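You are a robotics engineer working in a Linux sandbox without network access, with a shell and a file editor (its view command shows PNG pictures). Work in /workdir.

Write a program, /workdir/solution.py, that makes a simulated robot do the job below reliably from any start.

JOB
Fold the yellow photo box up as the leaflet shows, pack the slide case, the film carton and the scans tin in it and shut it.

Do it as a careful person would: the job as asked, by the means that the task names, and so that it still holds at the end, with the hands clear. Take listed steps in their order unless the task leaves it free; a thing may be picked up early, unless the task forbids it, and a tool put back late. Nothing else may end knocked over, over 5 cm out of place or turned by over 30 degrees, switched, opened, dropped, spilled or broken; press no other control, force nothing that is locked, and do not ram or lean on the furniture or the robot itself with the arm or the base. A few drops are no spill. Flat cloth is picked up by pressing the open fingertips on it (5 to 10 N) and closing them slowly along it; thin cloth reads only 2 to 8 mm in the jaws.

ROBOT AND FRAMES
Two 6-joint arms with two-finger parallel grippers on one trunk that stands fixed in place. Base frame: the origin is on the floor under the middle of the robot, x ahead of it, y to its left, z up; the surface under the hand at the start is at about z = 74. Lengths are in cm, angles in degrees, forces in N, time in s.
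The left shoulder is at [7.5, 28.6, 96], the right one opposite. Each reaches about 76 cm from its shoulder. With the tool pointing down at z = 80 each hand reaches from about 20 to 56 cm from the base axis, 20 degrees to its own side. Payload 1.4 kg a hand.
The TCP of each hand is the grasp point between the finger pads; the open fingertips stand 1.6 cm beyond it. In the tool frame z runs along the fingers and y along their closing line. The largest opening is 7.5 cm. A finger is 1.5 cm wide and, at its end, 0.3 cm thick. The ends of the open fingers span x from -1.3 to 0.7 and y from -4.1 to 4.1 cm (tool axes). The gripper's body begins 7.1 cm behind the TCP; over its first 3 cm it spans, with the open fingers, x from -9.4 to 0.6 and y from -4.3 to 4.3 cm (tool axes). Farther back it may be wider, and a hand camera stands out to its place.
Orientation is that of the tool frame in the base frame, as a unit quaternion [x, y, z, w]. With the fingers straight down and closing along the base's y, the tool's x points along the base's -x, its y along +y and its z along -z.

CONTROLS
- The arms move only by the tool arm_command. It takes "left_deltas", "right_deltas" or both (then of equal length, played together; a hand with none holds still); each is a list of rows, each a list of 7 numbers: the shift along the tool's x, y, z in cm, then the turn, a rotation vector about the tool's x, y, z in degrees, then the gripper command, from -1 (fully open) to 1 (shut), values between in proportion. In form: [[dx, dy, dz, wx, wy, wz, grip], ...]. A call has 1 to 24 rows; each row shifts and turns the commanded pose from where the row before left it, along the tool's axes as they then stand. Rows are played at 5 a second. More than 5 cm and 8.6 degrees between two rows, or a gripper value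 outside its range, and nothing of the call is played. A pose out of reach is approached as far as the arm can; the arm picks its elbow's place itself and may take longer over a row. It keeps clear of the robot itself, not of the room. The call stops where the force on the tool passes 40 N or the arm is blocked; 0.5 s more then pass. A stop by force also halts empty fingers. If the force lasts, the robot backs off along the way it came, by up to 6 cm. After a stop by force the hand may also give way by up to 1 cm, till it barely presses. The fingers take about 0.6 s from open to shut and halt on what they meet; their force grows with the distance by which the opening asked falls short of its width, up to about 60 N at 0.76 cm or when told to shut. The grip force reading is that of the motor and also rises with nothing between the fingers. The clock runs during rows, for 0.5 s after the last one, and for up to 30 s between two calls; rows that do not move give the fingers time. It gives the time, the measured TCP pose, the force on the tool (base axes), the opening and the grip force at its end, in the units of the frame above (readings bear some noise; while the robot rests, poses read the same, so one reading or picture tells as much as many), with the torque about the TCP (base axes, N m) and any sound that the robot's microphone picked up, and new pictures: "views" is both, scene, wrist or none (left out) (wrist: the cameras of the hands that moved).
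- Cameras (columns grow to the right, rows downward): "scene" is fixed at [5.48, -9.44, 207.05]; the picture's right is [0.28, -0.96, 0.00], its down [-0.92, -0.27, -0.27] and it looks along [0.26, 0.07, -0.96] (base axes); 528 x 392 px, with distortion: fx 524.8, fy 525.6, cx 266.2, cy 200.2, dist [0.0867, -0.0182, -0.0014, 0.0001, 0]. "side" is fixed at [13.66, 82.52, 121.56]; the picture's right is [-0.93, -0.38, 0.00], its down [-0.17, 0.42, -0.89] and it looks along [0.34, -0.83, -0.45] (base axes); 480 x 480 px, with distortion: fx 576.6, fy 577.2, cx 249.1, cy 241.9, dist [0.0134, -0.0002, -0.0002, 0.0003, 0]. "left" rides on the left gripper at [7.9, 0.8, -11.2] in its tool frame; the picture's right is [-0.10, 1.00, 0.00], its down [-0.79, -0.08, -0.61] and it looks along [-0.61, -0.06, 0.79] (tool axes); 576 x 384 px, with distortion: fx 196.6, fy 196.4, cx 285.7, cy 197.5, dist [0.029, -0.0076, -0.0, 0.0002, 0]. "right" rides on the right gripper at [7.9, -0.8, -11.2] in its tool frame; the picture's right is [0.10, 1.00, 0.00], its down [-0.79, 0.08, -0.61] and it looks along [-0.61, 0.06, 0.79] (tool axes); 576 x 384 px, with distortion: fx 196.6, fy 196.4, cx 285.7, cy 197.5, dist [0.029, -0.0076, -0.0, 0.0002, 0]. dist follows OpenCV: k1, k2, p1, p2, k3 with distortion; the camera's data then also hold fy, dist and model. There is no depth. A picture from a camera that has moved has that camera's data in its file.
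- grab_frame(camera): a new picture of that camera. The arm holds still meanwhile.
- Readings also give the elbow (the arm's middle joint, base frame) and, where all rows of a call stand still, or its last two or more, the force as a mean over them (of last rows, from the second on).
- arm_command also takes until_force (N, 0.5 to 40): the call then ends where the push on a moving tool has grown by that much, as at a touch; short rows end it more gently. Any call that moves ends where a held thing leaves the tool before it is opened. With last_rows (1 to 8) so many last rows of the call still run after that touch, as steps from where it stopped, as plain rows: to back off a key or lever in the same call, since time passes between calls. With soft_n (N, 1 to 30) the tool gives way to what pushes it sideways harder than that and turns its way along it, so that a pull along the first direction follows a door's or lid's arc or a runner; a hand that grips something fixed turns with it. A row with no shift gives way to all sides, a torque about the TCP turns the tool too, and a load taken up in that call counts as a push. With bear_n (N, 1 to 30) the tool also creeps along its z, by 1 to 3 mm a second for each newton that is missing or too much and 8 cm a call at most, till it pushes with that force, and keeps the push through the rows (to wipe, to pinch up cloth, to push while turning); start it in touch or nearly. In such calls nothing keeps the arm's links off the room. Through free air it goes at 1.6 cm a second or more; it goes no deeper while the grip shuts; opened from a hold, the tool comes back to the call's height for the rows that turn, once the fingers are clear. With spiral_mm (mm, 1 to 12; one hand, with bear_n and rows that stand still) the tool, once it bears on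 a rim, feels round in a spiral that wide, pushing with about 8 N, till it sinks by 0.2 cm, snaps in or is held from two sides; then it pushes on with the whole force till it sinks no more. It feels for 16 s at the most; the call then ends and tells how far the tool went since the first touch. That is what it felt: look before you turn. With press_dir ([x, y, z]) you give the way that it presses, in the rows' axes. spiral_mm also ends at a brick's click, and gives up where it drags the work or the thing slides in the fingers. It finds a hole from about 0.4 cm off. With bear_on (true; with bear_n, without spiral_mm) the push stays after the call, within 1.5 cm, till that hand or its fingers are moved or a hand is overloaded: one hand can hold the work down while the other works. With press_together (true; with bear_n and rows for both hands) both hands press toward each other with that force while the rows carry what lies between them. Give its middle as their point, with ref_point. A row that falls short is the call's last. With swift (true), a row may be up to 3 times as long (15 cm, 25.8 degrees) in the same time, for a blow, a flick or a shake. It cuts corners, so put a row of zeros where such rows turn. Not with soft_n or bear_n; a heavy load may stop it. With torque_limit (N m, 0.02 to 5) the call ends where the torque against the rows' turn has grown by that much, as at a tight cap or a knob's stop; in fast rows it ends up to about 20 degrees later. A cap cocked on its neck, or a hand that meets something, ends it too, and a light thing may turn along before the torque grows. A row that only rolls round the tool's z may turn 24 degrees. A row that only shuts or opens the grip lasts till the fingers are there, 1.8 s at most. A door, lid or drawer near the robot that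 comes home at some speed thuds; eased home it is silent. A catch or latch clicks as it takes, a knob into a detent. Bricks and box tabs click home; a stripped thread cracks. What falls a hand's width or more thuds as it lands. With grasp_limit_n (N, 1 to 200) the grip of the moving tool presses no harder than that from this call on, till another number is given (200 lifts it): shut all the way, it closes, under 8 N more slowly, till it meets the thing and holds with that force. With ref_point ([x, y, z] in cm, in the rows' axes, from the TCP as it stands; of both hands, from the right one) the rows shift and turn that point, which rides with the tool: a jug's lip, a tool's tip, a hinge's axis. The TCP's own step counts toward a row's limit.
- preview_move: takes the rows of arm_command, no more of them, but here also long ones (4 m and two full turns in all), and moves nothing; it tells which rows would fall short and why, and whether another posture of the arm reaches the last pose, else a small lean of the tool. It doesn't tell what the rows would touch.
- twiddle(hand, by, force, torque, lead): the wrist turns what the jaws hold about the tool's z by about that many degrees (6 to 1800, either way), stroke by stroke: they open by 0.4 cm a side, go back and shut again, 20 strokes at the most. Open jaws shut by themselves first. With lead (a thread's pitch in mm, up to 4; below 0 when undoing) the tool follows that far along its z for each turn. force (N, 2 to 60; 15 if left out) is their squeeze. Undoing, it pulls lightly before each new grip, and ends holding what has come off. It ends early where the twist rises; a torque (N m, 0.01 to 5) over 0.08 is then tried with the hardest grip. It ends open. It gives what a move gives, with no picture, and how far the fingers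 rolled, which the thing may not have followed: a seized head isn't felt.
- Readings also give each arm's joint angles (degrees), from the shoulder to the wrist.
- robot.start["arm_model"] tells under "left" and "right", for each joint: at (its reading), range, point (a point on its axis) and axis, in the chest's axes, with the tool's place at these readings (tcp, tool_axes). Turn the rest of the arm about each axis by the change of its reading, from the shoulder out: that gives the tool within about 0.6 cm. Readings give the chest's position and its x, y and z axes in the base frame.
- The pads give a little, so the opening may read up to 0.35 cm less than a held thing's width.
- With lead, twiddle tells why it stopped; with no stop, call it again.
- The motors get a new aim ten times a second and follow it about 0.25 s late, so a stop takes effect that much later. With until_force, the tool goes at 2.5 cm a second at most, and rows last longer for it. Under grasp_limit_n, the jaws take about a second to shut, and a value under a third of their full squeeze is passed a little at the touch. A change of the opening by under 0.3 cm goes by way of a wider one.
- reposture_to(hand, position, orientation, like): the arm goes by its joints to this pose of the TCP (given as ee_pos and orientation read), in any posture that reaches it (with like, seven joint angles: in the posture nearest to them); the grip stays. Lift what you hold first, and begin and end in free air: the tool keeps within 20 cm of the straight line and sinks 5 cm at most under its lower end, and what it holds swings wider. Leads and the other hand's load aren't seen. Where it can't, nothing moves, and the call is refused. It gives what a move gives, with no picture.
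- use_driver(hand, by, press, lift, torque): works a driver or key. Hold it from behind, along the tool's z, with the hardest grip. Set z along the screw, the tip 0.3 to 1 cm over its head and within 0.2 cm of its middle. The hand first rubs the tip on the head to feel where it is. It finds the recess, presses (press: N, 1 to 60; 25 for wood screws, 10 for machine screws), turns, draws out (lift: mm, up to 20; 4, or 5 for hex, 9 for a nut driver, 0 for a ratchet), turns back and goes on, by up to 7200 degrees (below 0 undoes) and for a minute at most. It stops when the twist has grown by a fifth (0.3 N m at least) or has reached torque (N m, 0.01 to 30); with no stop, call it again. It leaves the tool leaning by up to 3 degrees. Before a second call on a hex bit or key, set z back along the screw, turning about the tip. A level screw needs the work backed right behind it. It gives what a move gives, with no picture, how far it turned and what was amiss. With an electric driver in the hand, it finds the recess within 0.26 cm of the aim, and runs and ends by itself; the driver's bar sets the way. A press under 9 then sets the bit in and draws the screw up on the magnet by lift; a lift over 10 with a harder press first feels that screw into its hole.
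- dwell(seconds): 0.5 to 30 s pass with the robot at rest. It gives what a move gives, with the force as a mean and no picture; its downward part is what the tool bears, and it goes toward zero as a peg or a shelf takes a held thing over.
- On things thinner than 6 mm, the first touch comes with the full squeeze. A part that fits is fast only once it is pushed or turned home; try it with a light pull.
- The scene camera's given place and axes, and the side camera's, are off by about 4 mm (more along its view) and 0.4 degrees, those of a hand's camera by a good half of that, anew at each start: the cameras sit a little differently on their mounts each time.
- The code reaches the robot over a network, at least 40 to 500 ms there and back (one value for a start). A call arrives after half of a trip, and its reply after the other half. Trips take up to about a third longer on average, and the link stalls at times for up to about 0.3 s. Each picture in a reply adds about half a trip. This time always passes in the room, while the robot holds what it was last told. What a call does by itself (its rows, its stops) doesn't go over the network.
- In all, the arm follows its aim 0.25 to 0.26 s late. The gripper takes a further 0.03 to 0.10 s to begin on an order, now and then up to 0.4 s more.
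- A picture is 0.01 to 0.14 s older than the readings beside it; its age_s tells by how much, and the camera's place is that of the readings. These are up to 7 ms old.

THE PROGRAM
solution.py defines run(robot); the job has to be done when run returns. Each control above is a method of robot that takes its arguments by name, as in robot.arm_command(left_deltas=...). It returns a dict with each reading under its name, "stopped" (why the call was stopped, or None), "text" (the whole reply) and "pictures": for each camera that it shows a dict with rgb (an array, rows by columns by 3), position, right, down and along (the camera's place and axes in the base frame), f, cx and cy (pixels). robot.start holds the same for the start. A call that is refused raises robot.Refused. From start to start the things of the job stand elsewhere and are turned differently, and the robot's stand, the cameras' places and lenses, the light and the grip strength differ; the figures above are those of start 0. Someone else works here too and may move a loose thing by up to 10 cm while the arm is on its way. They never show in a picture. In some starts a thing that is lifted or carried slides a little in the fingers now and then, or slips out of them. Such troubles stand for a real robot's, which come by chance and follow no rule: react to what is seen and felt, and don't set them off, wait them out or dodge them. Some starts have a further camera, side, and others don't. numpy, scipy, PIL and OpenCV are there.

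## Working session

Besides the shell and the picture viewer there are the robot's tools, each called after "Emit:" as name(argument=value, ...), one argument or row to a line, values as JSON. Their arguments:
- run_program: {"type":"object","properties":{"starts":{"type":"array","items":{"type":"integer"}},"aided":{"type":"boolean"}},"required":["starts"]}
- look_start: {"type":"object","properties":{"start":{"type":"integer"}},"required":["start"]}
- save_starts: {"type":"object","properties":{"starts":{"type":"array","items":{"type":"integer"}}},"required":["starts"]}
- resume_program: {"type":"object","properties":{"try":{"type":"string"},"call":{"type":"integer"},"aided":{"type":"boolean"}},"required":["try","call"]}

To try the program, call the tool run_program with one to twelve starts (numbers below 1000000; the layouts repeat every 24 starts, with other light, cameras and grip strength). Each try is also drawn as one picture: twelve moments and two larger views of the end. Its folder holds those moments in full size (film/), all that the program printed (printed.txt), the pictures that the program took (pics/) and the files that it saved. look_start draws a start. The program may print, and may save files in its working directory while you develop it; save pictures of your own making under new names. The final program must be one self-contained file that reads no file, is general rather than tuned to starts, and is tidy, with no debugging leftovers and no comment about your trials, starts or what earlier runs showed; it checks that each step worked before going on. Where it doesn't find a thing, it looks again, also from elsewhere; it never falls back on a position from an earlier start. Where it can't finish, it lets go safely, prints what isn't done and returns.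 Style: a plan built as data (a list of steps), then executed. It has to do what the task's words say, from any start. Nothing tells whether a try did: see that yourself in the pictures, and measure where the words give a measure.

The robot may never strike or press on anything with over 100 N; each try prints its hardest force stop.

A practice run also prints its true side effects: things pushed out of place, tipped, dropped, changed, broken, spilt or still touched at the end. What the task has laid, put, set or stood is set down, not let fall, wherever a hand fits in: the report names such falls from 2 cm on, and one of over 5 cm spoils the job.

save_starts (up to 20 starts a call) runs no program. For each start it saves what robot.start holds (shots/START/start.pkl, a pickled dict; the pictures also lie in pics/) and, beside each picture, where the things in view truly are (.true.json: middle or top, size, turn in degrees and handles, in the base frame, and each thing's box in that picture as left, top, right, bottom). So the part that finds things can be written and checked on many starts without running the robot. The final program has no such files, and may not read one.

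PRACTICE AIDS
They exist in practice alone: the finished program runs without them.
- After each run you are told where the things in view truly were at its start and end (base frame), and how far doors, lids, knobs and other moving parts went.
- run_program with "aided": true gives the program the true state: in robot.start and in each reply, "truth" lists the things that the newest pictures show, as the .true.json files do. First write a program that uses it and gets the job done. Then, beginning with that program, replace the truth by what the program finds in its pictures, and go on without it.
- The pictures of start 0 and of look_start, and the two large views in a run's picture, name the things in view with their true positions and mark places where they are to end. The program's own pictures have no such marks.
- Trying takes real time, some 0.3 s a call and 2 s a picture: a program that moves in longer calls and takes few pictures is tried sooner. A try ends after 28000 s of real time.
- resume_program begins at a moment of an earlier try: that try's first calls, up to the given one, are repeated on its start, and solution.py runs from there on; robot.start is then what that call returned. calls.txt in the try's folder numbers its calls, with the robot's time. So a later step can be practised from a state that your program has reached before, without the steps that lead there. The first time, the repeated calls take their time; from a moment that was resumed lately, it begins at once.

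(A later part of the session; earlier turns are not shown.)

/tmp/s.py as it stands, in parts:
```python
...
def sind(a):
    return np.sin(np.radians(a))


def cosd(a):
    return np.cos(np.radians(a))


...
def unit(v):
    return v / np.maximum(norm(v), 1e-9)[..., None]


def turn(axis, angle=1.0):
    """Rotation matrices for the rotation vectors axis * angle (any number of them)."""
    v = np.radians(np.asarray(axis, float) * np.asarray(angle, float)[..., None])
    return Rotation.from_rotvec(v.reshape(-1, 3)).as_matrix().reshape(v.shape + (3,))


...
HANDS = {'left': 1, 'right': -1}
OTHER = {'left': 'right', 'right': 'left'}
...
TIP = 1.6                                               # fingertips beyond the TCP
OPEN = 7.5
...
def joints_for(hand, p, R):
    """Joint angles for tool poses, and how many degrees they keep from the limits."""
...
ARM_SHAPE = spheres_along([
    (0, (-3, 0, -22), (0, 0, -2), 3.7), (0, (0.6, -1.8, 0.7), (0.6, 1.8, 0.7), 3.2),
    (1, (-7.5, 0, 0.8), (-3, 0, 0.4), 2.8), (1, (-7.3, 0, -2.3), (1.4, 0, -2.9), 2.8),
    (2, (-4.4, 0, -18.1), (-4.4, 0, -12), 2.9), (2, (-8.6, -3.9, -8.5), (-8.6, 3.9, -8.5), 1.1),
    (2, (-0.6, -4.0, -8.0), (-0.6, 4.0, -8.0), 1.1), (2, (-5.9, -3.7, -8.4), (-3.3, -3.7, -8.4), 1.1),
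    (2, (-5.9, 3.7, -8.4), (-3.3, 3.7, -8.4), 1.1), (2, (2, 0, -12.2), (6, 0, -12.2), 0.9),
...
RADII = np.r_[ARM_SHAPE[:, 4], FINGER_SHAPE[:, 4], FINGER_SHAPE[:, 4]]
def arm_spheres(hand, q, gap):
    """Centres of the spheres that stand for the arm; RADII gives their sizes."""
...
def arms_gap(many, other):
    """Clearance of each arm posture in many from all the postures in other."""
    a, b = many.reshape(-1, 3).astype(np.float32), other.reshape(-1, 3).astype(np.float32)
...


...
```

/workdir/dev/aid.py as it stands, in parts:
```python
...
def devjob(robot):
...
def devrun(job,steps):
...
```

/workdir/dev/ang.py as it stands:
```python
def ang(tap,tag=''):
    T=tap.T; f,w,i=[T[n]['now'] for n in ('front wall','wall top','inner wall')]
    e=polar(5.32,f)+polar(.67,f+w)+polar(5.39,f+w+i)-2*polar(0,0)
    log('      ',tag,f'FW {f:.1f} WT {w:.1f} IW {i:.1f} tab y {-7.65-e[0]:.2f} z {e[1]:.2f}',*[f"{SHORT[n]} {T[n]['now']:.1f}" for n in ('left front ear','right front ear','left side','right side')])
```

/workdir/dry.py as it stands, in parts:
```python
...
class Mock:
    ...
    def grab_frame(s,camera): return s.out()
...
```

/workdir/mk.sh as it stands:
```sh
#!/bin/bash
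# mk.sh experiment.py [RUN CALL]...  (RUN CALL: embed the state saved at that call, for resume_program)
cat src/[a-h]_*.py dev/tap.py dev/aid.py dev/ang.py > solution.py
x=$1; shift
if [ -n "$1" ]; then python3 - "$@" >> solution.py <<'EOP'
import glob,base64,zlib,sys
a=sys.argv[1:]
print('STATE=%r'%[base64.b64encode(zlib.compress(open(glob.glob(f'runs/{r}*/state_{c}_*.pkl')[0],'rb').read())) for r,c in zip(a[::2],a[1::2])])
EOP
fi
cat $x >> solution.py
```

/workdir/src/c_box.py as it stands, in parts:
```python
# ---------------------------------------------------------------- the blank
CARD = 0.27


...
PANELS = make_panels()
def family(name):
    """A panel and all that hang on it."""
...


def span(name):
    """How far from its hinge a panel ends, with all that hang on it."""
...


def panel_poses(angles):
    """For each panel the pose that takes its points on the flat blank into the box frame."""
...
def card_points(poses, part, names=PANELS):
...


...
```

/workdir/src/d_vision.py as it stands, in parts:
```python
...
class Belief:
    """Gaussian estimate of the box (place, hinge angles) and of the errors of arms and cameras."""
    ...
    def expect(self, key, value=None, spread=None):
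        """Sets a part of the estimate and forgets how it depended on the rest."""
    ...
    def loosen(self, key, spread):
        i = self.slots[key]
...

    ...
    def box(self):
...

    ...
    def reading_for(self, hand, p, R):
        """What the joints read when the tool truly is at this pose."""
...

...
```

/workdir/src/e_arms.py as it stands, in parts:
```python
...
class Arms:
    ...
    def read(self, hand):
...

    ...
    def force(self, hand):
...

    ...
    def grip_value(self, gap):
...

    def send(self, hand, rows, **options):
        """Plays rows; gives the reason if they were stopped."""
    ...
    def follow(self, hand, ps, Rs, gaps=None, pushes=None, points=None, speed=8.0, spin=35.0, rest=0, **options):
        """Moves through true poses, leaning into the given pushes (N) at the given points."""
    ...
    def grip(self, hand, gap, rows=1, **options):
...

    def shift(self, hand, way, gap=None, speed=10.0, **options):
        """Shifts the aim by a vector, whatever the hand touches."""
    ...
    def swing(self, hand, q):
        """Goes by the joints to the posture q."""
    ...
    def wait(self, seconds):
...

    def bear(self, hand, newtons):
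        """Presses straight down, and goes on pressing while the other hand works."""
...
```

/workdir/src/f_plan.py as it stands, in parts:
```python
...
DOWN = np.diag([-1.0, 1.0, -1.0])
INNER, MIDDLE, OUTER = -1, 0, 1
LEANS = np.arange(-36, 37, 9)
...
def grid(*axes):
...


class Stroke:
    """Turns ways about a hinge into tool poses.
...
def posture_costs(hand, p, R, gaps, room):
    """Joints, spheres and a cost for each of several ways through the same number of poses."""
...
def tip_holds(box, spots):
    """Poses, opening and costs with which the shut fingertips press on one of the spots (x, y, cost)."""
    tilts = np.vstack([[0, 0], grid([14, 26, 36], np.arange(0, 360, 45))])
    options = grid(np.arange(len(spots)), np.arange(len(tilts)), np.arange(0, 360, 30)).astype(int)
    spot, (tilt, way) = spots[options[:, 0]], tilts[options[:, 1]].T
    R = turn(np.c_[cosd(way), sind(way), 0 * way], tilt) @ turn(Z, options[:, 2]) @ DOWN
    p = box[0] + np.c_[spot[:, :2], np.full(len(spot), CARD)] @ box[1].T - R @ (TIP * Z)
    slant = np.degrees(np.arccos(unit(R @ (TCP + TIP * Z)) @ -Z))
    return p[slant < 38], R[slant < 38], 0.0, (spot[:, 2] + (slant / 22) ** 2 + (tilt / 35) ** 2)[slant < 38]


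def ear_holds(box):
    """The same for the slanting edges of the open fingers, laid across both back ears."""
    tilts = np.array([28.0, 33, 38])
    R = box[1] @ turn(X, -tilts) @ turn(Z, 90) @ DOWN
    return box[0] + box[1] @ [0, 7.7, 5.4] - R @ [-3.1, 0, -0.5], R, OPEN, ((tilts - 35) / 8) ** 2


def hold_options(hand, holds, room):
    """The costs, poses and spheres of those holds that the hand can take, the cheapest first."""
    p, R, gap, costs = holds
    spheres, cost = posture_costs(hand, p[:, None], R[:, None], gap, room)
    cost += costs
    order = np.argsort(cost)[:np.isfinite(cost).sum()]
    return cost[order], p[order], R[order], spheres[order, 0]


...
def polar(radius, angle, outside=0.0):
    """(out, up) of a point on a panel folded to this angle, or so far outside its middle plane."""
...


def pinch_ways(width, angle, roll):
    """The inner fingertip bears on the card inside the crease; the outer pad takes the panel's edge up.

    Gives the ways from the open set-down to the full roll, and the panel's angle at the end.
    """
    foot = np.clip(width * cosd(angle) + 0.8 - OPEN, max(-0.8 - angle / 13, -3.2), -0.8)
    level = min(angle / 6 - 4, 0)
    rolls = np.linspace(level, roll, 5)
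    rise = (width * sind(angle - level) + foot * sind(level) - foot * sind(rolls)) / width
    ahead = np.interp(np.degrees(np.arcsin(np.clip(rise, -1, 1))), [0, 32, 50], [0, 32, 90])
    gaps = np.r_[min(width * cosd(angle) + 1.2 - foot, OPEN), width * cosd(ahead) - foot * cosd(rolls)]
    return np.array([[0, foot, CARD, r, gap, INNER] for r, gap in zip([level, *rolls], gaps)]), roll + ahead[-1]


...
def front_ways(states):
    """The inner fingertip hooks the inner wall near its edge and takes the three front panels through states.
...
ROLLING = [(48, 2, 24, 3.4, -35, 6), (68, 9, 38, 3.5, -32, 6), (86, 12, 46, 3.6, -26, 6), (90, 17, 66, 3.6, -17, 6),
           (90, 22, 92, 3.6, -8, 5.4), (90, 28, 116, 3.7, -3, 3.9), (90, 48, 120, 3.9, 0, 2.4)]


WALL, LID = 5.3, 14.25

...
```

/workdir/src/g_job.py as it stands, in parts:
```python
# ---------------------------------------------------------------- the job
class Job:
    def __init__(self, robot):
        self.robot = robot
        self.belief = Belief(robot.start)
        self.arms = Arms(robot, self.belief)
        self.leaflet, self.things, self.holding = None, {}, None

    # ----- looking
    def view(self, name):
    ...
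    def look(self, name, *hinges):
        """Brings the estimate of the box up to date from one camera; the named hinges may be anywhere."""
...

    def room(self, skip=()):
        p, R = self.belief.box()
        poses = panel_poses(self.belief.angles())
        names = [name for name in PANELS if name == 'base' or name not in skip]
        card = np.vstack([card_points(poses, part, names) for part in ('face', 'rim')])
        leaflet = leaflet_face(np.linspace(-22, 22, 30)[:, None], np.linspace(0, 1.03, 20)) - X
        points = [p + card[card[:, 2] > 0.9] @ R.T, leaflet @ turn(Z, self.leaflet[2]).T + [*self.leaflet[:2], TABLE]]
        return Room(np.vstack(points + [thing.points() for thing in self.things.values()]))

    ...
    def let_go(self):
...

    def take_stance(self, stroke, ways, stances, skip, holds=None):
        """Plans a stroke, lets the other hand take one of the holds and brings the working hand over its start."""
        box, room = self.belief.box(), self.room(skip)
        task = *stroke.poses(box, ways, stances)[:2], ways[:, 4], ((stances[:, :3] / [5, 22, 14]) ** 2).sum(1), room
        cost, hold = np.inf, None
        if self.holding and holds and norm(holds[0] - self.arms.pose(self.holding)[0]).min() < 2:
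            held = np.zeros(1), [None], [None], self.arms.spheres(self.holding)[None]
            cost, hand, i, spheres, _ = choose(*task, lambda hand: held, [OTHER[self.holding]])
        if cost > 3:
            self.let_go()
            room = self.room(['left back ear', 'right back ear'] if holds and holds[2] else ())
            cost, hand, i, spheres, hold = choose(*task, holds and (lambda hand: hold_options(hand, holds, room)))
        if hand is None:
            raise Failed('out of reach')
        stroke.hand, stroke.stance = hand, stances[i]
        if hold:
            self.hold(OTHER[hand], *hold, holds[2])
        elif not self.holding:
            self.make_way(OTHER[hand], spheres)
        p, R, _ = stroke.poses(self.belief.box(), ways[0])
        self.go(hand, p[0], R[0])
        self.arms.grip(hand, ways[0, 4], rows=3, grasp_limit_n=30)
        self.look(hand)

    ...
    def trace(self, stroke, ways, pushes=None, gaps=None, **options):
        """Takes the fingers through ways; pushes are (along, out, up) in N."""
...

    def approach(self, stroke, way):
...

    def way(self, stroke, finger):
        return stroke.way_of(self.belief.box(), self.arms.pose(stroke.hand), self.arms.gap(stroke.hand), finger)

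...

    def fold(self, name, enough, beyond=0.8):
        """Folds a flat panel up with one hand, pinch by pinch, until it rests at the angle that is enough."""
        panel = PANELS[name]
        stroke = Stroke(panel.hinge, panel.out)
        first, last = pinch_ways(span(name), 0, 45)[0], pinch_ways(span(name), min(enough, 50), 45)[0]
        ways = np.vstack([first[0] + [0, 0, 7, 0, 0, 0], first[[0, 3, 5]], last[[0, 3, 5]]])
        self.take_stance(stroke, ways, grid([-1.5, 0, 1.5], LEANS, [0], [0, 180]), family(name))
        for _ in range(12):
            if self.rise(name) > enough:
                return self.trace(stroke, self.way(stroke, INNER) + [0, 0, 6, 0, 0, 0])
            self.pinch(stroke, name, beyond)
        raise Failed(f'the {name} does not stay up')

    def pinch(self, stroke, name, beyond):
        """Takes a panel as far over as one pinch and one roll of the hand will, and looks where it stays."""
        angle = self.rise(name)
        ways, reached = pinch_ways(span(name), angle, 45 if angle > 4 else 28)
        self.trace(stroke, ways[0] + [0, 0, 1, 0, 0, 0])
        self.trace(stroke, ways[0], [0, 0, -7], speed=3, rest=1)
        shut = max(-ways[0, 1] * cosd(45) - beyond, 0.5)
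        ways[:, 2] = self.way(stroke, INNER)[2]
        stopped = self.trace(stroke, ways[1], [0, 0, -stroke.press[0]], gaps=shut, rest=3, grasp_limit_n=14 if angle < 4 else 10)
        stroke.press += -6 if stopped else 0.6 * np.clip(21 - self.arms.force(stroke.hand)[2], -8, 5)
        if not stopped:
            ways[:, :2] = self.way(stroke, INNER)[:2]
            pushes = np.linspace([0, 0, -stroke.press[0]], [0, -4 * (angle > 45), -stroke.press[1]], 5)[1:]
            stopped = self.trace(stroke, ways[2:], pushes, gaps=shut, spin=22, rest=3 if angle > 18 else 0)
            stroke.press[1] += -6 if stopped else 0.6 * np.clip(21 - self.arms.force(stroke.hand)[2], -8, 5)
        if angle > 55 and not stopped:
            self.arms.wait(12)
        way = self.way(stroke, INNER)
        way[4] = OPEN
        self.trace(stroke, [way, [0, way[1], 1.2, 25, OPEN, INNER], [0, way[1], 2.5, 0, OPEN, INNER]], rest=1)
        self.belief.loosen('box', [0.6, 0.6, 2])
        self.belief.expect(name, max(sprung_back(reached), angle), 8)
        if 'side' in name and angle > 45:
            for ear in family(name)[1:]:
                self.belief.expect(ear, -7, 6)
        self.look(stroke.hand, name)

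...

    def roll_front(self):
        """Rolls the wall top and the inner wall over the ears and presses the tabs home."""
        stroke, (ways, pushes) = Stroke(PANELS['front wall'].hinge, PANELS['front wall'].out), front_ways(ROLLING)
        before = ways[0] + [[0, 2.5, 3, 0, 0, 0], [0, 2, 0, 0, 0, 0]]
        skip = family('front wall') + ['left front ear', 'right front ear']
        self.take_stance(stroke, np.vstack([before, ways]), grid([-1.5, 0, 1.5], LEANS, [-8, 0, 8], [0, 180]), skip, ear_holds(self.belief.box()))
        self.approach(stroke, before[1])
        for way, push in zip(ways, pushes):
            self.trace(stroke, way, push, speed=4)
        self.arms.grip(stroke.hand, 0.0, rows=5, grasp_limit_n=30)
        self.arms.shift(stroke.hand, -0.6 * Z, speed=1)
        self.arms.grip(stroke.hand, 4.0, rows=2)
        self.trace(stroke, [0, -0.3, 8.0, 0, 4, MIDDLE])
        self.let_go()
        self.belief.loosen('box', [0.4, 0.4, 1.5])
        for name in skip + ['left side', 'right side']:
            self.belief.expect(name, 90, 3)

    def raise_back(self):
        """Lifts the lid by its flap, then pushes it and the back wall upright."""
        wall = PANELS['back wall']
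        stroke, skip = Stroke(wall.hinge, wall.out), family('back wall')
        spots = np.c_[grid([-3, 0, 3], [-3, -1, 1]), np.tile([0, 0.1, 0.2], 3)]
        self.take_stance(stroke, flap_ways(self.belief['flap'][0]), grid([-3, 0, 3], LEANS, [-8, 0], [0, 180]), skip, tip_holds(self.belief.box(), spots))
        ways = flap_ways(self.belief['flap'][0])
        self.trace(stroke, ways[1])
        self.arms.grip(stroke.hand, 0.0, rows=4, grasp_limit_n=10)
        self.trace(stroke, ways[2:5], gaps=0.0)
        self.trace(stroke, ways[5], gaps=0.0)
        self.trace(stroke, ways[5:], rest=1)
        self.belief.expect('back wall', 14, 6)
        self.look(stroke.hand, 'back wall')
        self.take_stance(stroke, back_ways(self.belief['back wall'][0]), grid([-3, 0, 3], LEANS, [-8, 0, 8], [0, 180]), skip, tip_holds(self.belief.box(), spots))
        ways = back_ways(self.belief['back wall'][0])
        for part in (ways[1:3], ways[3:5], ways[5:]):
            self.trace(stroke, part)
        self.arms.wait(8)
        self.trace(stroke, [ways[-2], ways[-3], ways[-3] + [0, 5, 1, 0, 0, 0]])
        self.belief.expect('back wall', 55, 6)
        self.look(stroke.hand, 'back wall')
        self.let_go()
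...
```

```bash
cd /workdir && cp -r src /tmp/src_c5 && python3 - <<'EOP'
import re
f=open('src/f_plan.py').read()
i=f.index('WALL, LID = 5.3, 14.25')
f=f[:i]+'''def inside_ways():
    """The inner fingertip drags the inner wall down into the box."""
    return np.array([[0, out, up, roll, gap, INNER]
                     for out, up, roll, gap in ((-3.5, 4.2, -5, 4.2), (-3.5, 3.0, 0, 3.7), (-3.1, 2.05, 0, 3.2), (-2.3, 1.2, 0, 2.4))])


def lid_point(wall, lid, along, outside):
    """(out, up) from the back wall's hinge of a point so far along the lid."""
    return polar(WALL, wall) + polar(along, wall + lid, outside) - polar(0, 0)


def wing_ways(side, states):
    """The jaws hold a wing while the back wall and the lid go through states (wall, lid, roll)."""
    return np.array([[8.1 * side, *(lid_point(wall, lid, 7.5, -2.9) + TIP * np.array([sind(roll), -cosd(roll)])), roll, 3.5, MIDDLE]
                     for wall, lid, roll in states])


LIFTING = [(0, 0, -28), (20, 2, -14), (45, 6, 5), (70, 11, 25), (91, 16, 42)]


def lid_ways(states):
    """The shut fingertips push the lid from behind through states (wall, lid); gives the ways and the pushes."""
    ways = [[0, *(lid_point(wall, lid, 5.5, CARD / 2) + [0.4, -0.3]), -38, 0, MIDDLE] for wall, lid in states]
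    pushes = [[0, -(1.5 + lid / 30) * sind(wall + lid) - 1.5, (1.5 + lid / 30) * cosd(wall + lid)] for wall, lid in states]
    return np.array(ways), np.array(pushes)


SHUTTING = [(50, 5), (70, 15), (88, 27), (90, 40), (90, 50), (90, 58), (90, 66), (90, 73), (90, 80), (90, 90)]
'''
f=f.replace('''def pinch_ways(width, angle, roll):
    """The inner fingertip bears on the card inside the crease; the outer pad takes the panel's edge up.

    Gives the ways from the open set-down to the full roll, and the panel's angle at the end.
    """''','''def pinch_ways(width, angle, roll, most=135):
    """The inner fingertip bears on the card inside the crease; the outer pad takes the panel's edge up.

    Gives the ways from the open set-down to the full roll, the panel's angle at the end, and the
    opening that keeps it from being folded farther than most.
    """''')
f=f.replace('''    return np.array([[0, foot, CARD, r, gap, INNER] for r, gap in zip([level, *rolls], gaps)]), roll + ahead[-1]
''','''    shut = max(width * cosd(most - 45) - foot * cosd(45), 0.5)
    ways = [[0, foot, CARD, r, max(gap, shut), INNER] for r, gap in zip([level, *rolls], gaps)]
    return np.array(ways), min(roll + ahead[-1], most), shut
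''')
f=f.replace('''           (90, 22, 92, 3.6, -8, 5.4), (90, 28, 116, 3.7, -3, 3.9), (90, 48, 120, 3.9, 0, 2.4)]''','''           (90, 22, 92, 3.6, -8, 5.4)]''')
f=f.replace('''def hold_options(''','''def rim_holds(box):
    """The same for the shut fingertips on the top of the front wall, the wrist leaning well out."""
    tilt, lean, twist = grid([32, 38], [-20, -10, 0, 10, 20], [0, 90, 180]).T
    R = box[1] @ turn(X, tilt) @ turn(Y, lean) @ DOWN @ turn(Z, twist)
    return box[0] + box[1] @ [0, -7.3, WALL + CARD] - R @ (TIP * Z), R, 0.0, (lean / 20) ** 2 + (twist == 90) * 0.5


def hold_options(''')
open('src/f_plan.py','w').write(f)
c=open('src/c_box.py').read()
c=c.replace('CARD = 0.27\n','CARD, WALL = 0.27, 5.3\n')
open('src/c_box.py','w').write(c)

g=open('src/g_job.py').read()
g=g.replace('''    def room(self, skip=()):
        p, R = self.belief.box()
        poses = panel_poses(self.belief.angles())
        names = [name for name in PANELS if name == 'base' or name not in skip]
        card = np.vstack([card_points(poses, part, names) for part in ('face', 'rim')])
''','''    def room(self, skip=(), later=()):
        """What stands about, without the panels to skip, and with the card also at the angles it will take later."""
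        p, R = self.belief.box()
        names = [name for name in PANELS if name == 'base' or name not in skip]
        card = np.vstack([card_points(panel_poses({**self.belief.angles(), **angles}), part, names)
                          for angles in ({}, *later) for part in ('face', 'rim')])
''')
g=g.replace("def take_stance(self, stroke, ways, stances, skip, holds=None):","def take_stance(self, stroke, ways, stances, skip, holds=None, later=()):")
g=g.replace("room = self.room(['left back ear', 'right back ear'] if holds and holds[2] else ())","room = self.room(['left back ear', 'right back ear'] if holds and holds[2] else (), later)")
g=g.replace('''    def way(self, stroke, finger):''','''    def insist(self, stroke, way, push, **options):
        """Pushes on toward a way until the fingertip is there; gives the push that it took."""
        push = np.array(push, float)
        for _ in range(4):
            self.trace(stroke, way, push, rest=1, **options)
            miss = (way - self.way(stroke, way[5]))[:3]
            if miss @ unit(push) < 0.2:
                break
            push += np.clip(4 * miss, -3, 3)
        return push

    def set_down(self, stroke, way):
        """Lowers the fingertips until they bear on the card or the table."""
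        for height in (1, 0.15, -0.1, -0.35, -0.6):
            self.trace(stroke, way + [0, 0, height, 0, 0, 0], speed=8 if height == 1 else 3, rest=height < 1)
            if height < 1 and self.arms.force(stroke.hand)[2] > 7:
                break

    def way(self, stroke, finger):''')
g=g.replace("def fold(self, name, enough, beyond=0.8):","def fold(self, name, enough, most=144):")
g=g.replace("self.pinch(stroke, name, beyond)","self.pinch(stroke, name, most)").replace("def pinch(self, stroke, name, beyond):","def pinch(self, stroke, name, most):")
g=g.replace('''        ways, reached = pinch_ways(span(name), angle, 45 if angle > 4 else 28)
        self.trace(stroke, ways[0] + [0, 0, 1, 0, 0, 0])
        self.trace(stroke, ways[0], [0, 0, -7], speed=3, rest=1)
        shut = max(-ways[0, 1] * cosd(45) - beyond, 0.5)
''','''        ways, reached, shut = pinch_ways(span(name), angle, 45 if angle > 4 else 28, most)
        self.set_down(stroke, ways[0])
''')
i=g.index('    def roll_front(self):')
g=g[:i]+'''    def roll_front(self):
        """Rolls the wall top and the inner wall over the ears until the inner wall's tabs catch on the base."""
        stroke, (ways, pushes) = Stroke(PANELS['front wall'].hinge, PANELS['front wall'].out), front_ways(ROLLING)
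        before, inside = ways[0] + [[0, 2.5, 3, 0, 0, 0], [0, 2, 0, 0, 0, 0]], inside_ways()
        skip = family('front wall') + ['left front ear', 'right front ear']
        self.take_stance(stroke, np.vstack([before, ways, inside[[0, 3]]]), grid([-1.5, 0, 1.5], LEANS, [-8, 0, 8], [0, 180]),
                         skip, ear_holds(self.belief.box()))
        hand = stroke.hand
        self.approach(stroke, before[1])
        self.trace(stroke, ways, pushes, speed=4)
        self.trace(stroke, inside[0], [0, 1, -4], speed=4, grasp_limit_n=20)
        self.let_go()
        for way in inside[1:]:
            if self.trace(stroke, way, [0, 0, -3], speed=3):
                self.trace(stroke, way, [0, 0, -3], speed=3)
        self.trace(stroke, [0, -0.3, 1.4, 3, 2.4, MIDDLE], gaps=0.0, rest=6, grasp_limit_n=35)
        way = self.way(stroke, INNER)
        self.trace(stroke, [*way[:2], way[2] - 0.2, 10, 1.6, INNER], [0, 3, -8], gaps=0.0, spin=10, rest=2)
        self.arms.send(hand, [[0.0] * 6 + [self.arms.grip_value(gap)] for gap in np.linspace(0.9, 2.3, 10)])
        self.arms.grip(hand, 6.0, rows=3)
        self.trace(stroke, [0, self.way(stroke, MIDDLE)[1], 8, 0, 6, MIDDLE], rest=1)
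        self.belief.loosen('box', [0.5, 1, 2])
        for name, angle in ROLLED.items():
            self.belief.expect(name, angle, 1)
        self.look(hand)

    def lock_front(self):
        """Presses the wall top down until both tabs have clicked into their slots."""
        stroke, ways = Stroke(PANELS['front wall'].hinge, PANELS['front wall'].out), np.array([[0, -0.5, up, 0, 0, MIDDLE] for up in (8, 6.4, 5.6)])
        self.take_stance(stroke, ways, grid([0], [-9, 0, 9], [-8, 0], [0, 180]), PANELS)
        self.approach(stroke, ways[1])
        for newtons in (8, 15, 22):
            self.trace(stroke, ways[2], [0, 0, -newtons], speed=2, rest=2)
        self.trace(stroke, ways[0])
        for name in family('front wall'):
            self.belief.expect(name, 90, 1)

    def raise_back(self):
        """Takes the lid by a wing and swings the back wall upright, long enough for its crease to set."""
        wall, skip = PANELS['back wall'], family('back wall')
        stroke, side = Stroke(wall.hinge, wall.out), 1
        ways = wing_ways(side, LIFTING)
        above = ways[0] + [0, 3, 5.5, 0, 0, 0]
        spots = np.c_[grid([-5, -2.5, 0], [-3, -1, 1]) * [side, 1], np.tile([0.4, 0.2, 0], 3)]
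        later = [{'back wall': wall, 'lid': lid} for wall, lid, _ in LIFTING[3:]]
        self.take_stance(stroke, np.vstack([above, ways]), grid([0], [-8, 0, 8], [-8, 0, 8], [90]), skip, tip_holds(self.belief.box(), spots), later)
        self.approach(stroke, above - [0, 1, 2, 0, 0, 0])
        self.trace(stroke, ways[0])
        self.arms.grip(stroke.hand, 0.0, rows=4, grasp_limit_n=10)
        for way in ways[1:]:
            self.trace(stroke, way, gaps=0.0)
        self.arms.wait(12)
        self.trace(stroke, ways[3:1:-1], gaps=0.0)
        self.arms.grip(stroke.hand, 3.5, rows=3)
        self.trace(stroke, ways[2] + [0, -3, 6, 0, 0, 0], rest=1)
        self.belief.expect('back wall', 50, 6)
        self.belief.expect('lid', 5, 4)
        self.look(stroke.hand, 'back wall')
        self.let_go()

    def shut(self):
        """Pushes the back wall upright and the lid down; the other hand steadies the box, then guides the flap in."""
        wall, skip = PANELS['back wall'], family('back wall')
        stroke, (ways, pushes) = Stroke(wall.hinge, wall.out), lid_ways(SHUTTING)
        behind = ways[0] + [[0, 11, 8, 0, 0, 0], [0, 7, -1, 0, 0, 0]]
        later = [{'back wall': wall, 'lid': lid} for wall, lid in SHUTTING[2:6]]
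        self.take_stance(stroke, np.vstack([behind, ways[::3]]), grid([-1.5, 0, 1.5], [-16, -8, 0, 8, 16], [-5, 0, 5], [270]),
                         skip, rim_holds(self.belief.box()), later)
        other, (p, R) = self.holding, self.belief.box()
        self.trace(stroke, behind[1])
        for way, push in zip(ways[:6], pushes[:6]):
            self.trace(stroke, way, push, speed=5)
        self.insist(stroke, ways[5], pushes[5])
        tool = self.arms.pose(other)[1]

        def pose(y, z):
            return p + R @ [0, y, z] - tool @ (TIP * Z), tool

        self.holding = None
        self.arms.shift(other, R @ [0, -5, 6])
        self.arms.swing(other, self.belief.reading_for(other, *pose(-11.5, 11.5)))
        self.insist(stroke, ways[6], pushes[6])
        self.robot.grab_frame(camera=other)
        for y, z, push in ((-9.3, 10.5, 0), (-7.2, 8.4, 2), (-6.2, 7.7, 4)):
            self.arms.follow(other, *pose(y, z), pushes=R @ [0, push, -push / 3], points=p + R @ [0, y, z], speed=4, rest=1)
        self.robot.grab_frame(camera=other)
        self.insist(stroke, ways[7], pushes[7])
        self.insist(stroke, ways[8], pushes[8])
        self.robot.grab_frame(camera=other)
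        self.arms.follow(other, *pose(-9, 9.5))
        self.arms.follow(other, *pose(-5, 10))
        self.trace(stroke, ways[9], pushes[9])
        self.arms.follow(other, *pose(-5, 5.6), pushes=-8 * Z, points=p + R @ [0, -5, 5.6], speed=3, rest=2)
        self.arms.bear(other, 12)
        self.trace(stroke, ways[9] + [0, 4, 6, 0, 0, 0])
        self.arms.wait(25)
        self.arms.shift(other, 4 * Z, speed=2)
        self.arms.shift(other, 8 * Z)
        self.arms.wait(10)
'''
g=g.replace('class Job:','''ROLLED = {'front wall': 90, 'wall top': 76, 'inner wall': 103, 'left side': 89, 'right side': 89,
          'left front ear': 90, 'right front ear': 90, 'left back ear': 92, 'right back ear': 88}


class Job:''')
open('src/g_job.py','w').write(g)
EOP
cat > dev/x3.py <<'EOP'
def run(robot):
    tap,job=devjob(robot)
    devrun(job,[('roll_front',),('lock_front',),('fold','left wing',88,155),('fold','right wing',88,155),('fold','flap',45,108),('raise_back',),('shut',)])
    tap.grab_frame(camera='right'); tap.grab_frame(camera='scene')
EOP
cat > dev/reach2.py <<'EOP'
import sys; sys.path[:0]=['dev','.']
import glob,time
for f in sorted(glob.glob('src/[a-h]_*.py')): exec(open(f).read())
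np.set_printoptions(suppress=True,precision=1,linewidth=200)
class Stop(Exception): pass
_ch=choose; LAST=[]
def choose(*a,**k):
    r=_ch(*a,**k); LAST.append(r); return r
class J(Job):
    def __init__(s,place,leaf=62):
        from tr import L
        s.belief=Belief(L(0)); s.belief.expect('box',place); s.things={}; s.leaflet=(leaf,12,0); s.holding=None
    def hold(s,*a): raise Stop
    def make_way(s,*a): raise Stop
OPS=[(('fold','left side',80),{'left side':84}),(('fold','right side',80),{'right side':84}),(('fold','inner wall',14),{'inner wall':20})]+[(('tuck',f'{a} {b} ear'),{f'{a} {b} ear':88}) for b in ('back','front') for a in ('left','right')]+[(('raise_front',),{'front wall':46}),(('roll_front',),ROLLED),(('lock_front',),{})]+[(('fold',n,86),{n:a}) for n,a in (('left wing',98),('right wing',98),('flap',55))]+[(('raise_back',),{'back wall':50,'lid':5}),(('shut',),{})]
def costs(place,ops=range(99),leaf=62):
    j=J(place,leaf); out=[]
    for i,(op,res) in enumerate(OPS):
        if i in ops:
            try: getattr(j,op[0])(*op[1:])
            except (Stop,Failed): r=LAST[-1]; out.append('%4.1f%s'%(r[0],r[1][0]) if r[1] else '  -  ')
        else: out.append('     ')
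        for n,a in res.items(): j.belief.expect(n,a)
    return out
if __name__=='__main__':
    print('              LS    RS    IW    LBE   RBE   LFE   RFE   RAISE ROLL  LOCK  LW    RW    FLAP  BACK  SHUT')
    for place in eval(sys.argv[1]):
        t=time.time(); print('%12s'%','.join(map(str,place)),*costs(place,*[eval(a) for a in sys.argv[2:]]),'%.0fs'%(time.time()-t),flush=True)
EOP
python3 dev/reach2.py "[(38,5,0),(36,5,0),(40,5,0),(38,0,0),(38,-5,0),(38,9,0),(38,5,10),(38,5,-10)]" "range(7,20)"
```

```text
              LS    RS    IW    LBE   RBE   LFE   RFE   RAISE ROLL  LOCK  LW    RW    FLAP  BACK  SHUT
      38,5,0                                            0.4r  0.3r  0.0l  2.6l  0.0l  0.7l   -     -   1s
      36,5,0                                            0.5r  0.5r  0.0l  1.0l  0.0l  0.7l   -     -   1s
      40,5,0                                            0.4r  0.2r  0.0r   -    0.0l  0.7l   -     -   0s
      38,0,0                                            0.5r   -    0.0r  1.6l  0.0l  0.7l   -     -   1s
     38,-5,0                                            0.5r   -    0.0r  1.1l  0.0l  0.7l   -     -   1s
      38,9,0                                            0.4r  0.1r  0.0l  3.5l  0.0l  0.7l   -     -   0s
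     38,5,10                                            0.7r   -    0.0l  2.1l  0.0l  0.7l   -     -   1s
    38,5,-10                                            0.4r  0.1r  0.0l   -    0.0l  0.7l   -     -   0s
```

```bash
cd /workdir && cat > dev/why.py <<'EOP'
exec(open('dev/reach2.py').read().split("if __name__")[0])
def choose(p,R,gaps,costs,room,holds=None,hands=HANDS):
    for hand in hands:
        q,m=joints_for(hand,p,R); mm=m.min(1); i=mm.argmax()
        sph,cost=posture_costs(hand,p,R,gaps,room)
        print(hand,'best margin %.1f'%mm[i],'feasible',np.isfinite(cost).sum(),'of',len(cost)); 
        if mm[i]>-30:
            print(np.c_[q[i],m[i],room.gap(arm_spheres(hand,q[i],gaps))])
        if holds and np.isfinite(cost).any():
            o=holds(OTHER[hand]); print(' holds',len(o[0]))
            if len(o[0]):
              for i in np.argsort(cost)[:3]:
                way_in = joints_for(hand, p[i, 0] + 3 * Z, R[i, 0])[0] - np.outer([9, 20, 34], np.eye(6)[0])
                print('  ',i,cost[i],'gap per way',[round(float(arms_gap(o[3][:900],s).max()),1) for s in sph[i]],'in',arms_gap(o[3][:900],arm_spheres(hand,way_in,gaps[0])).max(),'all',arms_gap(o[3][:900],sph[i]).max())
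    r=_ch(p,R,gaps,costs,room,holds,hands); LAST.append(r); return r
print(costs(eval(sys.argv[1]),[int(sys.argv[2])]))
EOP
python3 dev/why.py "(38,5,0)" 13; python3 dev/why.py "(38,5,0)" 14;  python3 dev/why.py "(38,0,0)" 8
```

```text
left best margin -17.9 feasible 0 of 9
[[ -7.2  31.  103.6  40.7  53.5 -93.1  24.9   5. ]
 [ -2.7  37.  108.9  26.1  54.  -87.5  30.5   5. ]
 [  6.4  29.6 106.4  33.   69.3 -80.   38.    5. ]
 [ 21.   31.1  93.8  46.6  90.1 -68.8  41.4   5. ]
 [ 34.7  47.2  68.   67.8 108.5 -56.   20.2   5. ]
 [ 43.   81.1  13.8 103.7 120.  -44.4 -17.9   5. ]]
right best margin -190.8 feasible 0 of 9
['     ', '     ', '     ', '     ', '     ', '     ', '     ', '     ', '     ', '     ', '     ', '     ', '     ', '  -  ', '     ']
left best margin 12.5 feasible 12 of 45
[[-26.   34.7  92.9  74.6  52.2  56.2  13.4   5. ]
 [-20.3  41.4 105.1  51.4  50.2  63.2  36.6   5. ]
 [ -9.1  34.8 113.6  40.   47.7  77.6  40.4   5. ]
 [  8.   29.6 119.2  23.8  47.5 100.9  17.1   4.4]
 [ 10.6  32.8 120.   17.4  47.9 104.4  13.6   2.4]
 [ 11.5  36.8 120.4  12.3  48.1 105.5  12.5   0.6]]
 holds 0
right best margin -300.1 feasible 0 of 45
['     ', '     ', '     ', '     ', '     ', '     ', '     ', '     ', '     ', '     ', '     ', '     ', '     ', '     ', '  -  ']
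left best margin -48.8 feasible 0 of 162
right best margin 53.5 feasible 51 of 162
[[  2.2  21.4 118.8  27.3  55.9   8.9  53.9   5. ]
 [  3.1  25.7 121.1  20.1  56.1   9.9  53.9   5. ]
 [  6.5  25.7 121.5  17.7  57.   13.9  53.5   5. ]
 [ 14.8  23.7 118.9  18.6  62.2  22.   56.1   5. ]
 [ 22.5  25.6 114.2  21.   70.1  28.   60.8   5. ]
 [ 27.9  29.3 108.4  26.1  79.5  30.8  61.9   5. ]
 [ 31.7  33.9 103.   31.2  88.   32.5  56.8   5. ]
 [ 33.5  35.9 100.1  33.7  90.8  33.8  54.3   5. ]
 [ 35.   41.2  98.   33.4  95.1  34.7  54.6   3.9]]
 holds 0
['     ', '     ', '     ', '     ', '     ', '     ', '     ', '     ', '  -  ', '     ', '     ', '     ', '     ', '     ', '     ']
```

```bash
cd /workdir && python3 - <<'EOP'
f=open('src/f_plan.py').read()
f=f.replace('''    """Poses, opening and costs with which the shut fingertips press on one of the spots (x, y, cost)."""''','''    """Poses, opening, costs and panels touched, for the shut fingertips to press on one of the spots (x, y, cost)."""''')
f=f.replace("(tilt / 35) ** 2)[slant < 38]\n","(tilt / 35) ** 2)[slant < 38], ()\n")
f=f.replace("R, OPEN, ((tilts - 35) / 8) ** 2\n","R, OPEN, ((tilts - 35) / 8) ** 2, ['left back ear', 'right back ear']\n")
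f=f.replace("    return box[0] + box[1] @ [0, -7.3, WALL + CARD] - R @ (TIP * Z), R, 0.0, (lean / 20) ** 2 + (twist == 90) * 0.5\n","    touched = family('front wall') + ['left front ear', 'right front ear']\n    return box[0] + box[1] @ [0, -7.3, WALL + CARD] - R @ (TIP * Z), R, 0.0, (lean / 20) ** 2 + (twist == 90) * 0.5, touched\n")
f=f.replace("p, R, gap, costs = holds\n","p, R, gap, costs, _ = holds\n")
open('src/f_plan.py','w').write(f)
g=open('src/g_job.py').read()
g=g.replace("room = self.room(['left back ear', 'right back ear'] if holds and holds[2] else (), later)","room = self.room(holds[4] if holds else (), later)")
g=g.replace("stroke, side = Stroke(wall.hinge, wall.out), 1","stroke, side = Stroke(wall.hinge, wall.out), -1")
g=g.replace("np.vstack([before, ways, inside[[0, 3]]])","np.vstack([before, ways, inside[0]])")
open('src/g_job.py','w').write(g)
EOP
python3 dev/why.py "(38,5,0)" 13; python3 dev/why.py "(38,5,0)" 14
```

```text
left best margin 9.8 feasible 1 of 9
[[-12.5   1.9 143.3  34.2  53.2 -99.7  18.3   5. ]
 [ -4.7  12.3 150.5  10.7  53.7 -90.   24.5   5. ]
 [ 11.1  -1.3 147.1  21.4  70.3 -75.1  27.9   5. ]
 [ 34.1   2.2 132.2  37.3  92.  -55.9  42.8   5. ]
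 [ 50.6  22.9 108.   57.3 106.9 -39.4  30.7   5. ]
 [ 58.7  46.9  80.9  78.2 114.  -28.2   9.8   4.8]]
 holds 2
   0 1.5162187026965748 gap per way [22.4, 18.4, 15.2, 10.6, 1.4, 1.1] in 27.008139288928373 all 1.0474650207069516
   1 inf gap per way [79.6, 79.6, 79.6, 79.6, 79.6, 79.6] in 25.747450393791137 all 79.64877810689735
   2 inf gap per way [79.6, 79.6, 79.6, 79.6, 79.6, 79.6] in 24.050589715208513 all 79.64877810689735
right best margin -123.4 feasible 0 of 9
['     ', '     ', '     ', '     ', '     ', '     ', '     ', '     ', '     ', '     ', '     ', '     ', '     ', '  -  ', '     ']
left best margin 12.5 feasible 12 of 45
[[-26.   34.7  92.9  74.6  52.2  56.2  13.4   5. ]
 [-20.3  41.4 105.1  51.4  50.2  63.2  36.6   5. ]
 [ -9.1  34.8 113.6  40.   47.7  77.6  40.4   5. ]
 [  8.   29.6 119.2  23.8  47.5 100.9  17.1   4.4]
 [ 10.6  32.8 120.   17.4  47.9 104.4  13.6   2.4]
 [ 11.5  36.8 120.4  12.3  48.1 105.5  12.5   0.6]]
 holds 8
   21 0.7848269744058806 gap per way [34.2, 28.5, 21.7, 12.0, 10.0, 9.3] in 39.62213263255356 all 9.309578270092151
   22 1.0499713101346007 gap per way [34.1, 28.5, 21.6, 12.0, 10.0, 9.3] in 39.591666687714756 all 9.27825804344868
   23 1.5446528955244565 gap per way [34.1, 28.5, 21.6, 11.9, 9.9, 9.2] in 39.56072382830054 all 9.2408562266971
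right best margin -300.1 feasible 0 of 45
['     ', '     ', '     ', '     ', '     ', '     ', '     ', '     ', '     ', '     ', '     ', '     ', '     ', '     ', ' 2.5l']
```

```bash
cd /workdir && cat > /tmp/t1.py <<'EOP'
exec(open('dev/reach2.py').read().split("if __name__")[0])
j=J((38,5,0))
for op,res in OPS[:13]:
    for n,a in res.items(): j.belief.expect(n,a)
spots = np.c_[grid([-5,-2.5,0,2.5,5], [-3, -1, 1]), np.zeros(15)]
H=tip_holds(j.belief.box(),spots)
for later in ([],[{'back wall':70,'lid':11}],[{'back wall':91,'lid':16}]):
    room=j.room((),later)
    q,m=joints_for('right',H[0],H[1]); ok=m>7
    g=room.gap(arm_spheres('right',q[ok],0.))
    print(len(q),ok.sum(),(g>.5).sum(),(g>1.5).sum())
sp=arm_spheres('right',q[ok],0.)
i=g.argmax(); near=room.tree.query(sp[i])[0]-RADII; print(g[i],near.argmin(),sp[i][near.argmin()],len(ARM_SHAPE))
EOP
python3 /tmp/t1.py
```

```text
3420 1560 790 434
3420 1560 380 120
3420 1560 4 0
0.6060405477947868 70 [45.9 -0.6 79.3] 39
```

```bash
cd /workdir && cat >> /tmp/t1.py <<'EOP'
r0=j.room((),[]); g0=r0.gap(sp)
for i in np.argsort(-g0)[:400:40]:
    d,k=room.tree.query(sp[i]); n=(d-RADII).argmin(); print('%.1f %.1f'%(g0[i],g[i]),n,sp[i][n],room.tree.data[k[n]],H[0][ok][i],H[1][ok][i][:,2])
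EOP
python3 /tmp/t1.py
```

```text
3420 1560 790 434
3420 1560 380 120
3420 1560 4 0
0.6060405477947868 70 [45.9 -0.6 79.3] 39
3.9 -2.5 12 [41.7  5.6 93.7] [41.8  5.6 94. ] [38.   5.3 75.7] [ 0.   0.4 -0.9]
3.1 -2.2 19 [39.3  8.1 91.9] [39.   8.8 91.8] [35.5  6.4 75.8] [-0.  -0.2 -1. ]
2.9 -2.6 12 [41.2  8.5 92.9] [41.2  8.4 93.1] [42.7  3.7 75.8] [ 0.2  0.2 -1. ]
2.6 -2.6 18 [35.4  5.8 93.9] [35.5  5.6 94. ] [37.6  2.  75.8] [ 0.2 -0.  -1. ]
2.5 -2.5 18 [36.8  6.6 93.9] [36.9  6.3 93.7] [33.   4.4 75.8] [-0.  -0.2 -1. ]
2.3 -2.5 12 [35.6  7.3 93.4] [35.5  7.6 93.3] [35.2  1.7 75.8] [ 0.2  0.2 -1. ]
2.1 -2.4 18 [36.8  4.2 94. ] [36.9  4.3 94.4] [33.   2.  75.9] [ 0.  0. -1.]
2.0 -2.5 12 [35.2  6.4 93.8] [35.5  6.3 93.7] [37.5  3.5 75.7] [ 0.3  0.3 -0.9]
1.8 -2.3 18 [38.9  7.  94.1] [39.   7.  93.5] [35.8  5.7 75.8] [-0.2  0.2 -1. ]
1.7 -1.8 13 [44.9  5.3 93. ] [45.   5.7 93.9] [40.5  3.6 75.8] [ 0.   0.2 -1. ]
```

```bash
cd /workdir && cat > /tmp/t2.py <<'EOP'
exec(open('dev/reach2.py').read().split("if __name__")[0])
def wall_grips(box):
    x,tilt,lean,twist=grid([-5,0,5],[0,8],[-30,-15,0,15,30],[0,180]).T
    R = box[1] @ turn(X, tilt) @ turn(Y, lean) @ DOWN @ turn(Z, twist)
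    return box[0]+np.c_[x,0*x-7.3,0*x+3.8]@box[1].T,R,1.0,(lean/25)**2,family('front wall')+['left front ear','right front ear']
def side_grips(box,s):
    y,tilt,lean,twist=grid([-5,-2],[0,15,30,40],[0,8],[90,270]).T
    R = box[1] @ turn(X, tilt) @ turn(Y, lean*s) @ DOWN @ turn(Z, twist)
    return box[0]+np.c_[0*y+8.65*s,y,0*y+3.8]@box[1].T,R,1.0,(tilt/35)**2,family('front wall')+['left front ear','right front ear','left side','right side']
def rims(box):
    x,tilt, lean, twist = grid([-5,0,5],[20,32, 38], [-20, -10, 0, 10, 20], [0, 90, 180]).T
    R = box[1] @ turn(X, tilt) @ turn(Y, lean) @ DOWN @ turn(Z, twist)
    return box[0] + np.c_[x,0*x-7.3,0*x+5.57]@box[1].T - R @ (TIP * Z), R, 0.0, (lean / 20) ** 2 , family('front wall') + ['left front ear', 'right front ear']
for place in ((38,5,0),(38,9,0),(35,7,0),(42,7,0),(38,7,15),(38,7,-15)):
  j=J(place)
  for op,res in OPS[:13]:
    for n,a in res.items(): j.belief.expect(n,a)
  box=j.belief.box(); wall=PANELS['back wall']; stroke=Stroke(wall.hinge,wall.out)
  for last in ((65,8,15),(80,10,22),(90,10,30)):
   out=[]
   for side in (-1,1):
    L=[(0,0,-28),(45,6,0),last]; ways=wing_ways(side,L); ways=np.vstack([ways[0]+[0,3,5.5,0,0,0],ways]); st=grid([0],[-8,0,8],[-8,0,8],[90])
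    task=*stroke.poses(box,ways,st)[:2],ways[:,4],((st[:,:3]/[5,22,14])**2).sum(1),j.room(family('back wall'))
    spots=np.c_[grid([-5,-2.5,0,2.5,5], [-3, -1, 1]), np.zeros(15)]
    for H in (None,tip_holds(box,spots),wall_grips(box),side_grips(box,-side),side_grips(box,side),rims(box)):
        room=H and j.room(H[4],[{'back wall':last[0],'lid':last[1]}])
        out.append('%4.1f'%_ch(*task,H and (lambda h:hold_options(h,H,room)))[0])
    out.append('|')
   print(place,last,*out)
EOP
python3 /tmp/t2.py
```

```text
(38, 5, 0) (65, 8, 15)  0.0  0.4  0.0  0.2  0.7  0.0 |  0.1  1.3  0.1  0.3  0.5  0.1 |
(38, 5, 0) (80, 10, 22)  0.0  0.7  0.0  0.4  0.7  0.0 |  0.5  1.6  0.5  1.2  0.8  0.5 |
(38, 5, 0) (90, 10, 30)  0.2  1.9  0.2  1.1  1.1  0.2 |  3.4  5.1  3.4  4.2  4.2  3.4 |
(38, 9, 0) (65, 8, 15)  0.3  0.5  0.3  0.5  1.1  0.3 |  0.0  1.2  0.0  0.0  0.6  0.0 |
(38, 9, 0) (80, 10, 22)  0.3  1.1  0.3  0.7  1.1  0.3 |  0.1  1.9  0.1  0.9  0.8  0.1 |
(38, 9, 0) (90, 10, 30)  0.4  2.0  0.4  1.2  1.2  0.4 |  0.5  2.2  0.5  1.3  1.3  0.5 |
(35, 7, 0) (65, 8, 15)  0.1  0.4  0.1  0.3  0.8  0.1 |  0.0  1.3  0.0  0.0  0.5  0.0 |
(35, 7, 0) (80, 10, 22)  0.1  1.0  0.1  0.3  0.8  0.1 |  0.1  1.9  0.1  0.9  0.7  0.1 |
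(35, 7, 0) (90, 10, 30)  0.1  1.8  0.1  1.0  1.0  0.1 |  0.5  2.2  0.5  1.3  1.3  0.5 |
(42, 7, 0) (65, 8, 15)  0.0  0.3  0.0  0.7  0.7  0.0 |  0.1  1.5  0.1  0.3  0.9  0.1 |
(42, 7, 0) (80, 10, 22)  0.0  0.6  0.0  0.7  0.7  0.0 |  0.5  1.5  0.5  1.0  1.2  0.5 |
(42, 7, 0) (90, 10, 30)  0.1  1.8  0.1  1.1  1.0  0.1 |  inf  inf  inf  inf  inf  inf |
(38, 7, 15) (65, 8, 15)  0.0  0.9  0.0  0.7  0.7  0.0 |  0.1  0.8  0.1  0.1  0.9  0.1 |
(38, 7, 15) (80, 10, 22)  0.2  0.9  0.2  1.0  0.9  0.2 |  0.5  0.9  0.5  0.7  1.2  0.5 |
(38, 7, 15) (90, 10, 30)  1.5  3.3  1.5  2.4  2.4  1.5 |  inf  inf  inf  inf  inf  inf |
(38, 7, -15) (65, 8, 15)  3.7  4.1  3.7  3.9  4.4  3.7 |  0.5  1.6  0.5  0.6  1.2  0.5 |
(38, 7, -15) (80, 10, 22)  3.7  5.1  3.7  4.0  4.4  3.7 |  0.5  3.0  0.5  1.2  1.2  0.5 |
(38, 7, -15) (90, 10, 30)  3.7  7.4  3.7  4.5  4.6  3.7 |  0.6  4.7  0.6  1.5  1.5  0.6 |
```

```bash
cd /workdir && python3 - <<'EOP'
f=open('src/f_plan.py').read()
f=f.replace("LIFTING = [(0, 0, -28), (20, 2, -14), (45, 6, 5), (70, 11, 25), (91, 16, 42)]","LIFTING = [(0, 0, -28), (20, 2, -16), (45, 5, 0), (70, 8, 16), (90, 12, 31)]").replace("lid_point(wall, lid, 7.5, -2.9)","lid_point(wall, lid, 6.8, -3.0)")
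open('src/f_plan.py','w').write(f)
g=open('src/g_job.py').read()
g=g.replace("spots = np.c_[grid([-5, -2.5, 0], [-3, -1, 1]) * [side, 1], np.tile([0.4, 0.2, 0], 3)]","spots = np.c_[grid([-2.5, 0, 2.5, 5], [-3, -1, 1]), np.tile([0.4, 0.2, 0], 4)]")
open('src/g_job.py','w').write(g)
EOP
python3 dev/reach2.py "[(38,5,0),(36,5,0),(38,9,0),(37,6,-4),(38,5,-10)]" "range(7,20)"; ./mk.sh dev/x3.py 038_start21 183
```

```text
              LS    RS    IW    LBE   RBE   LFE   RFE   RAISE ROLL  LOCK  LW    RW    FLAP  BACK  SHUT
      38,5,0                                            0.4r  0.3r  0.0l  2.6l  0.0l  0.7l  5.1l  2.5l 1s
      36,5,0                                            0.5r  0.5r  0.0l  1.0l  0.0l  0.7l  4.5l  2.8l 1s
      38,9,0                                            0.4r  0.1r  0.0l  3.5l  0.0l  0.7l  7.2l  2.3l 1s
     37,6,-4                                            0.4r  0.1r  0.0l   -    0.0l  0.7l  5.0l  2.2l 1s
    38,5,-10                                            0.4r  0.1r  0.0l   -    0.0l  0.7l  7.9l  2.2l 1s
```

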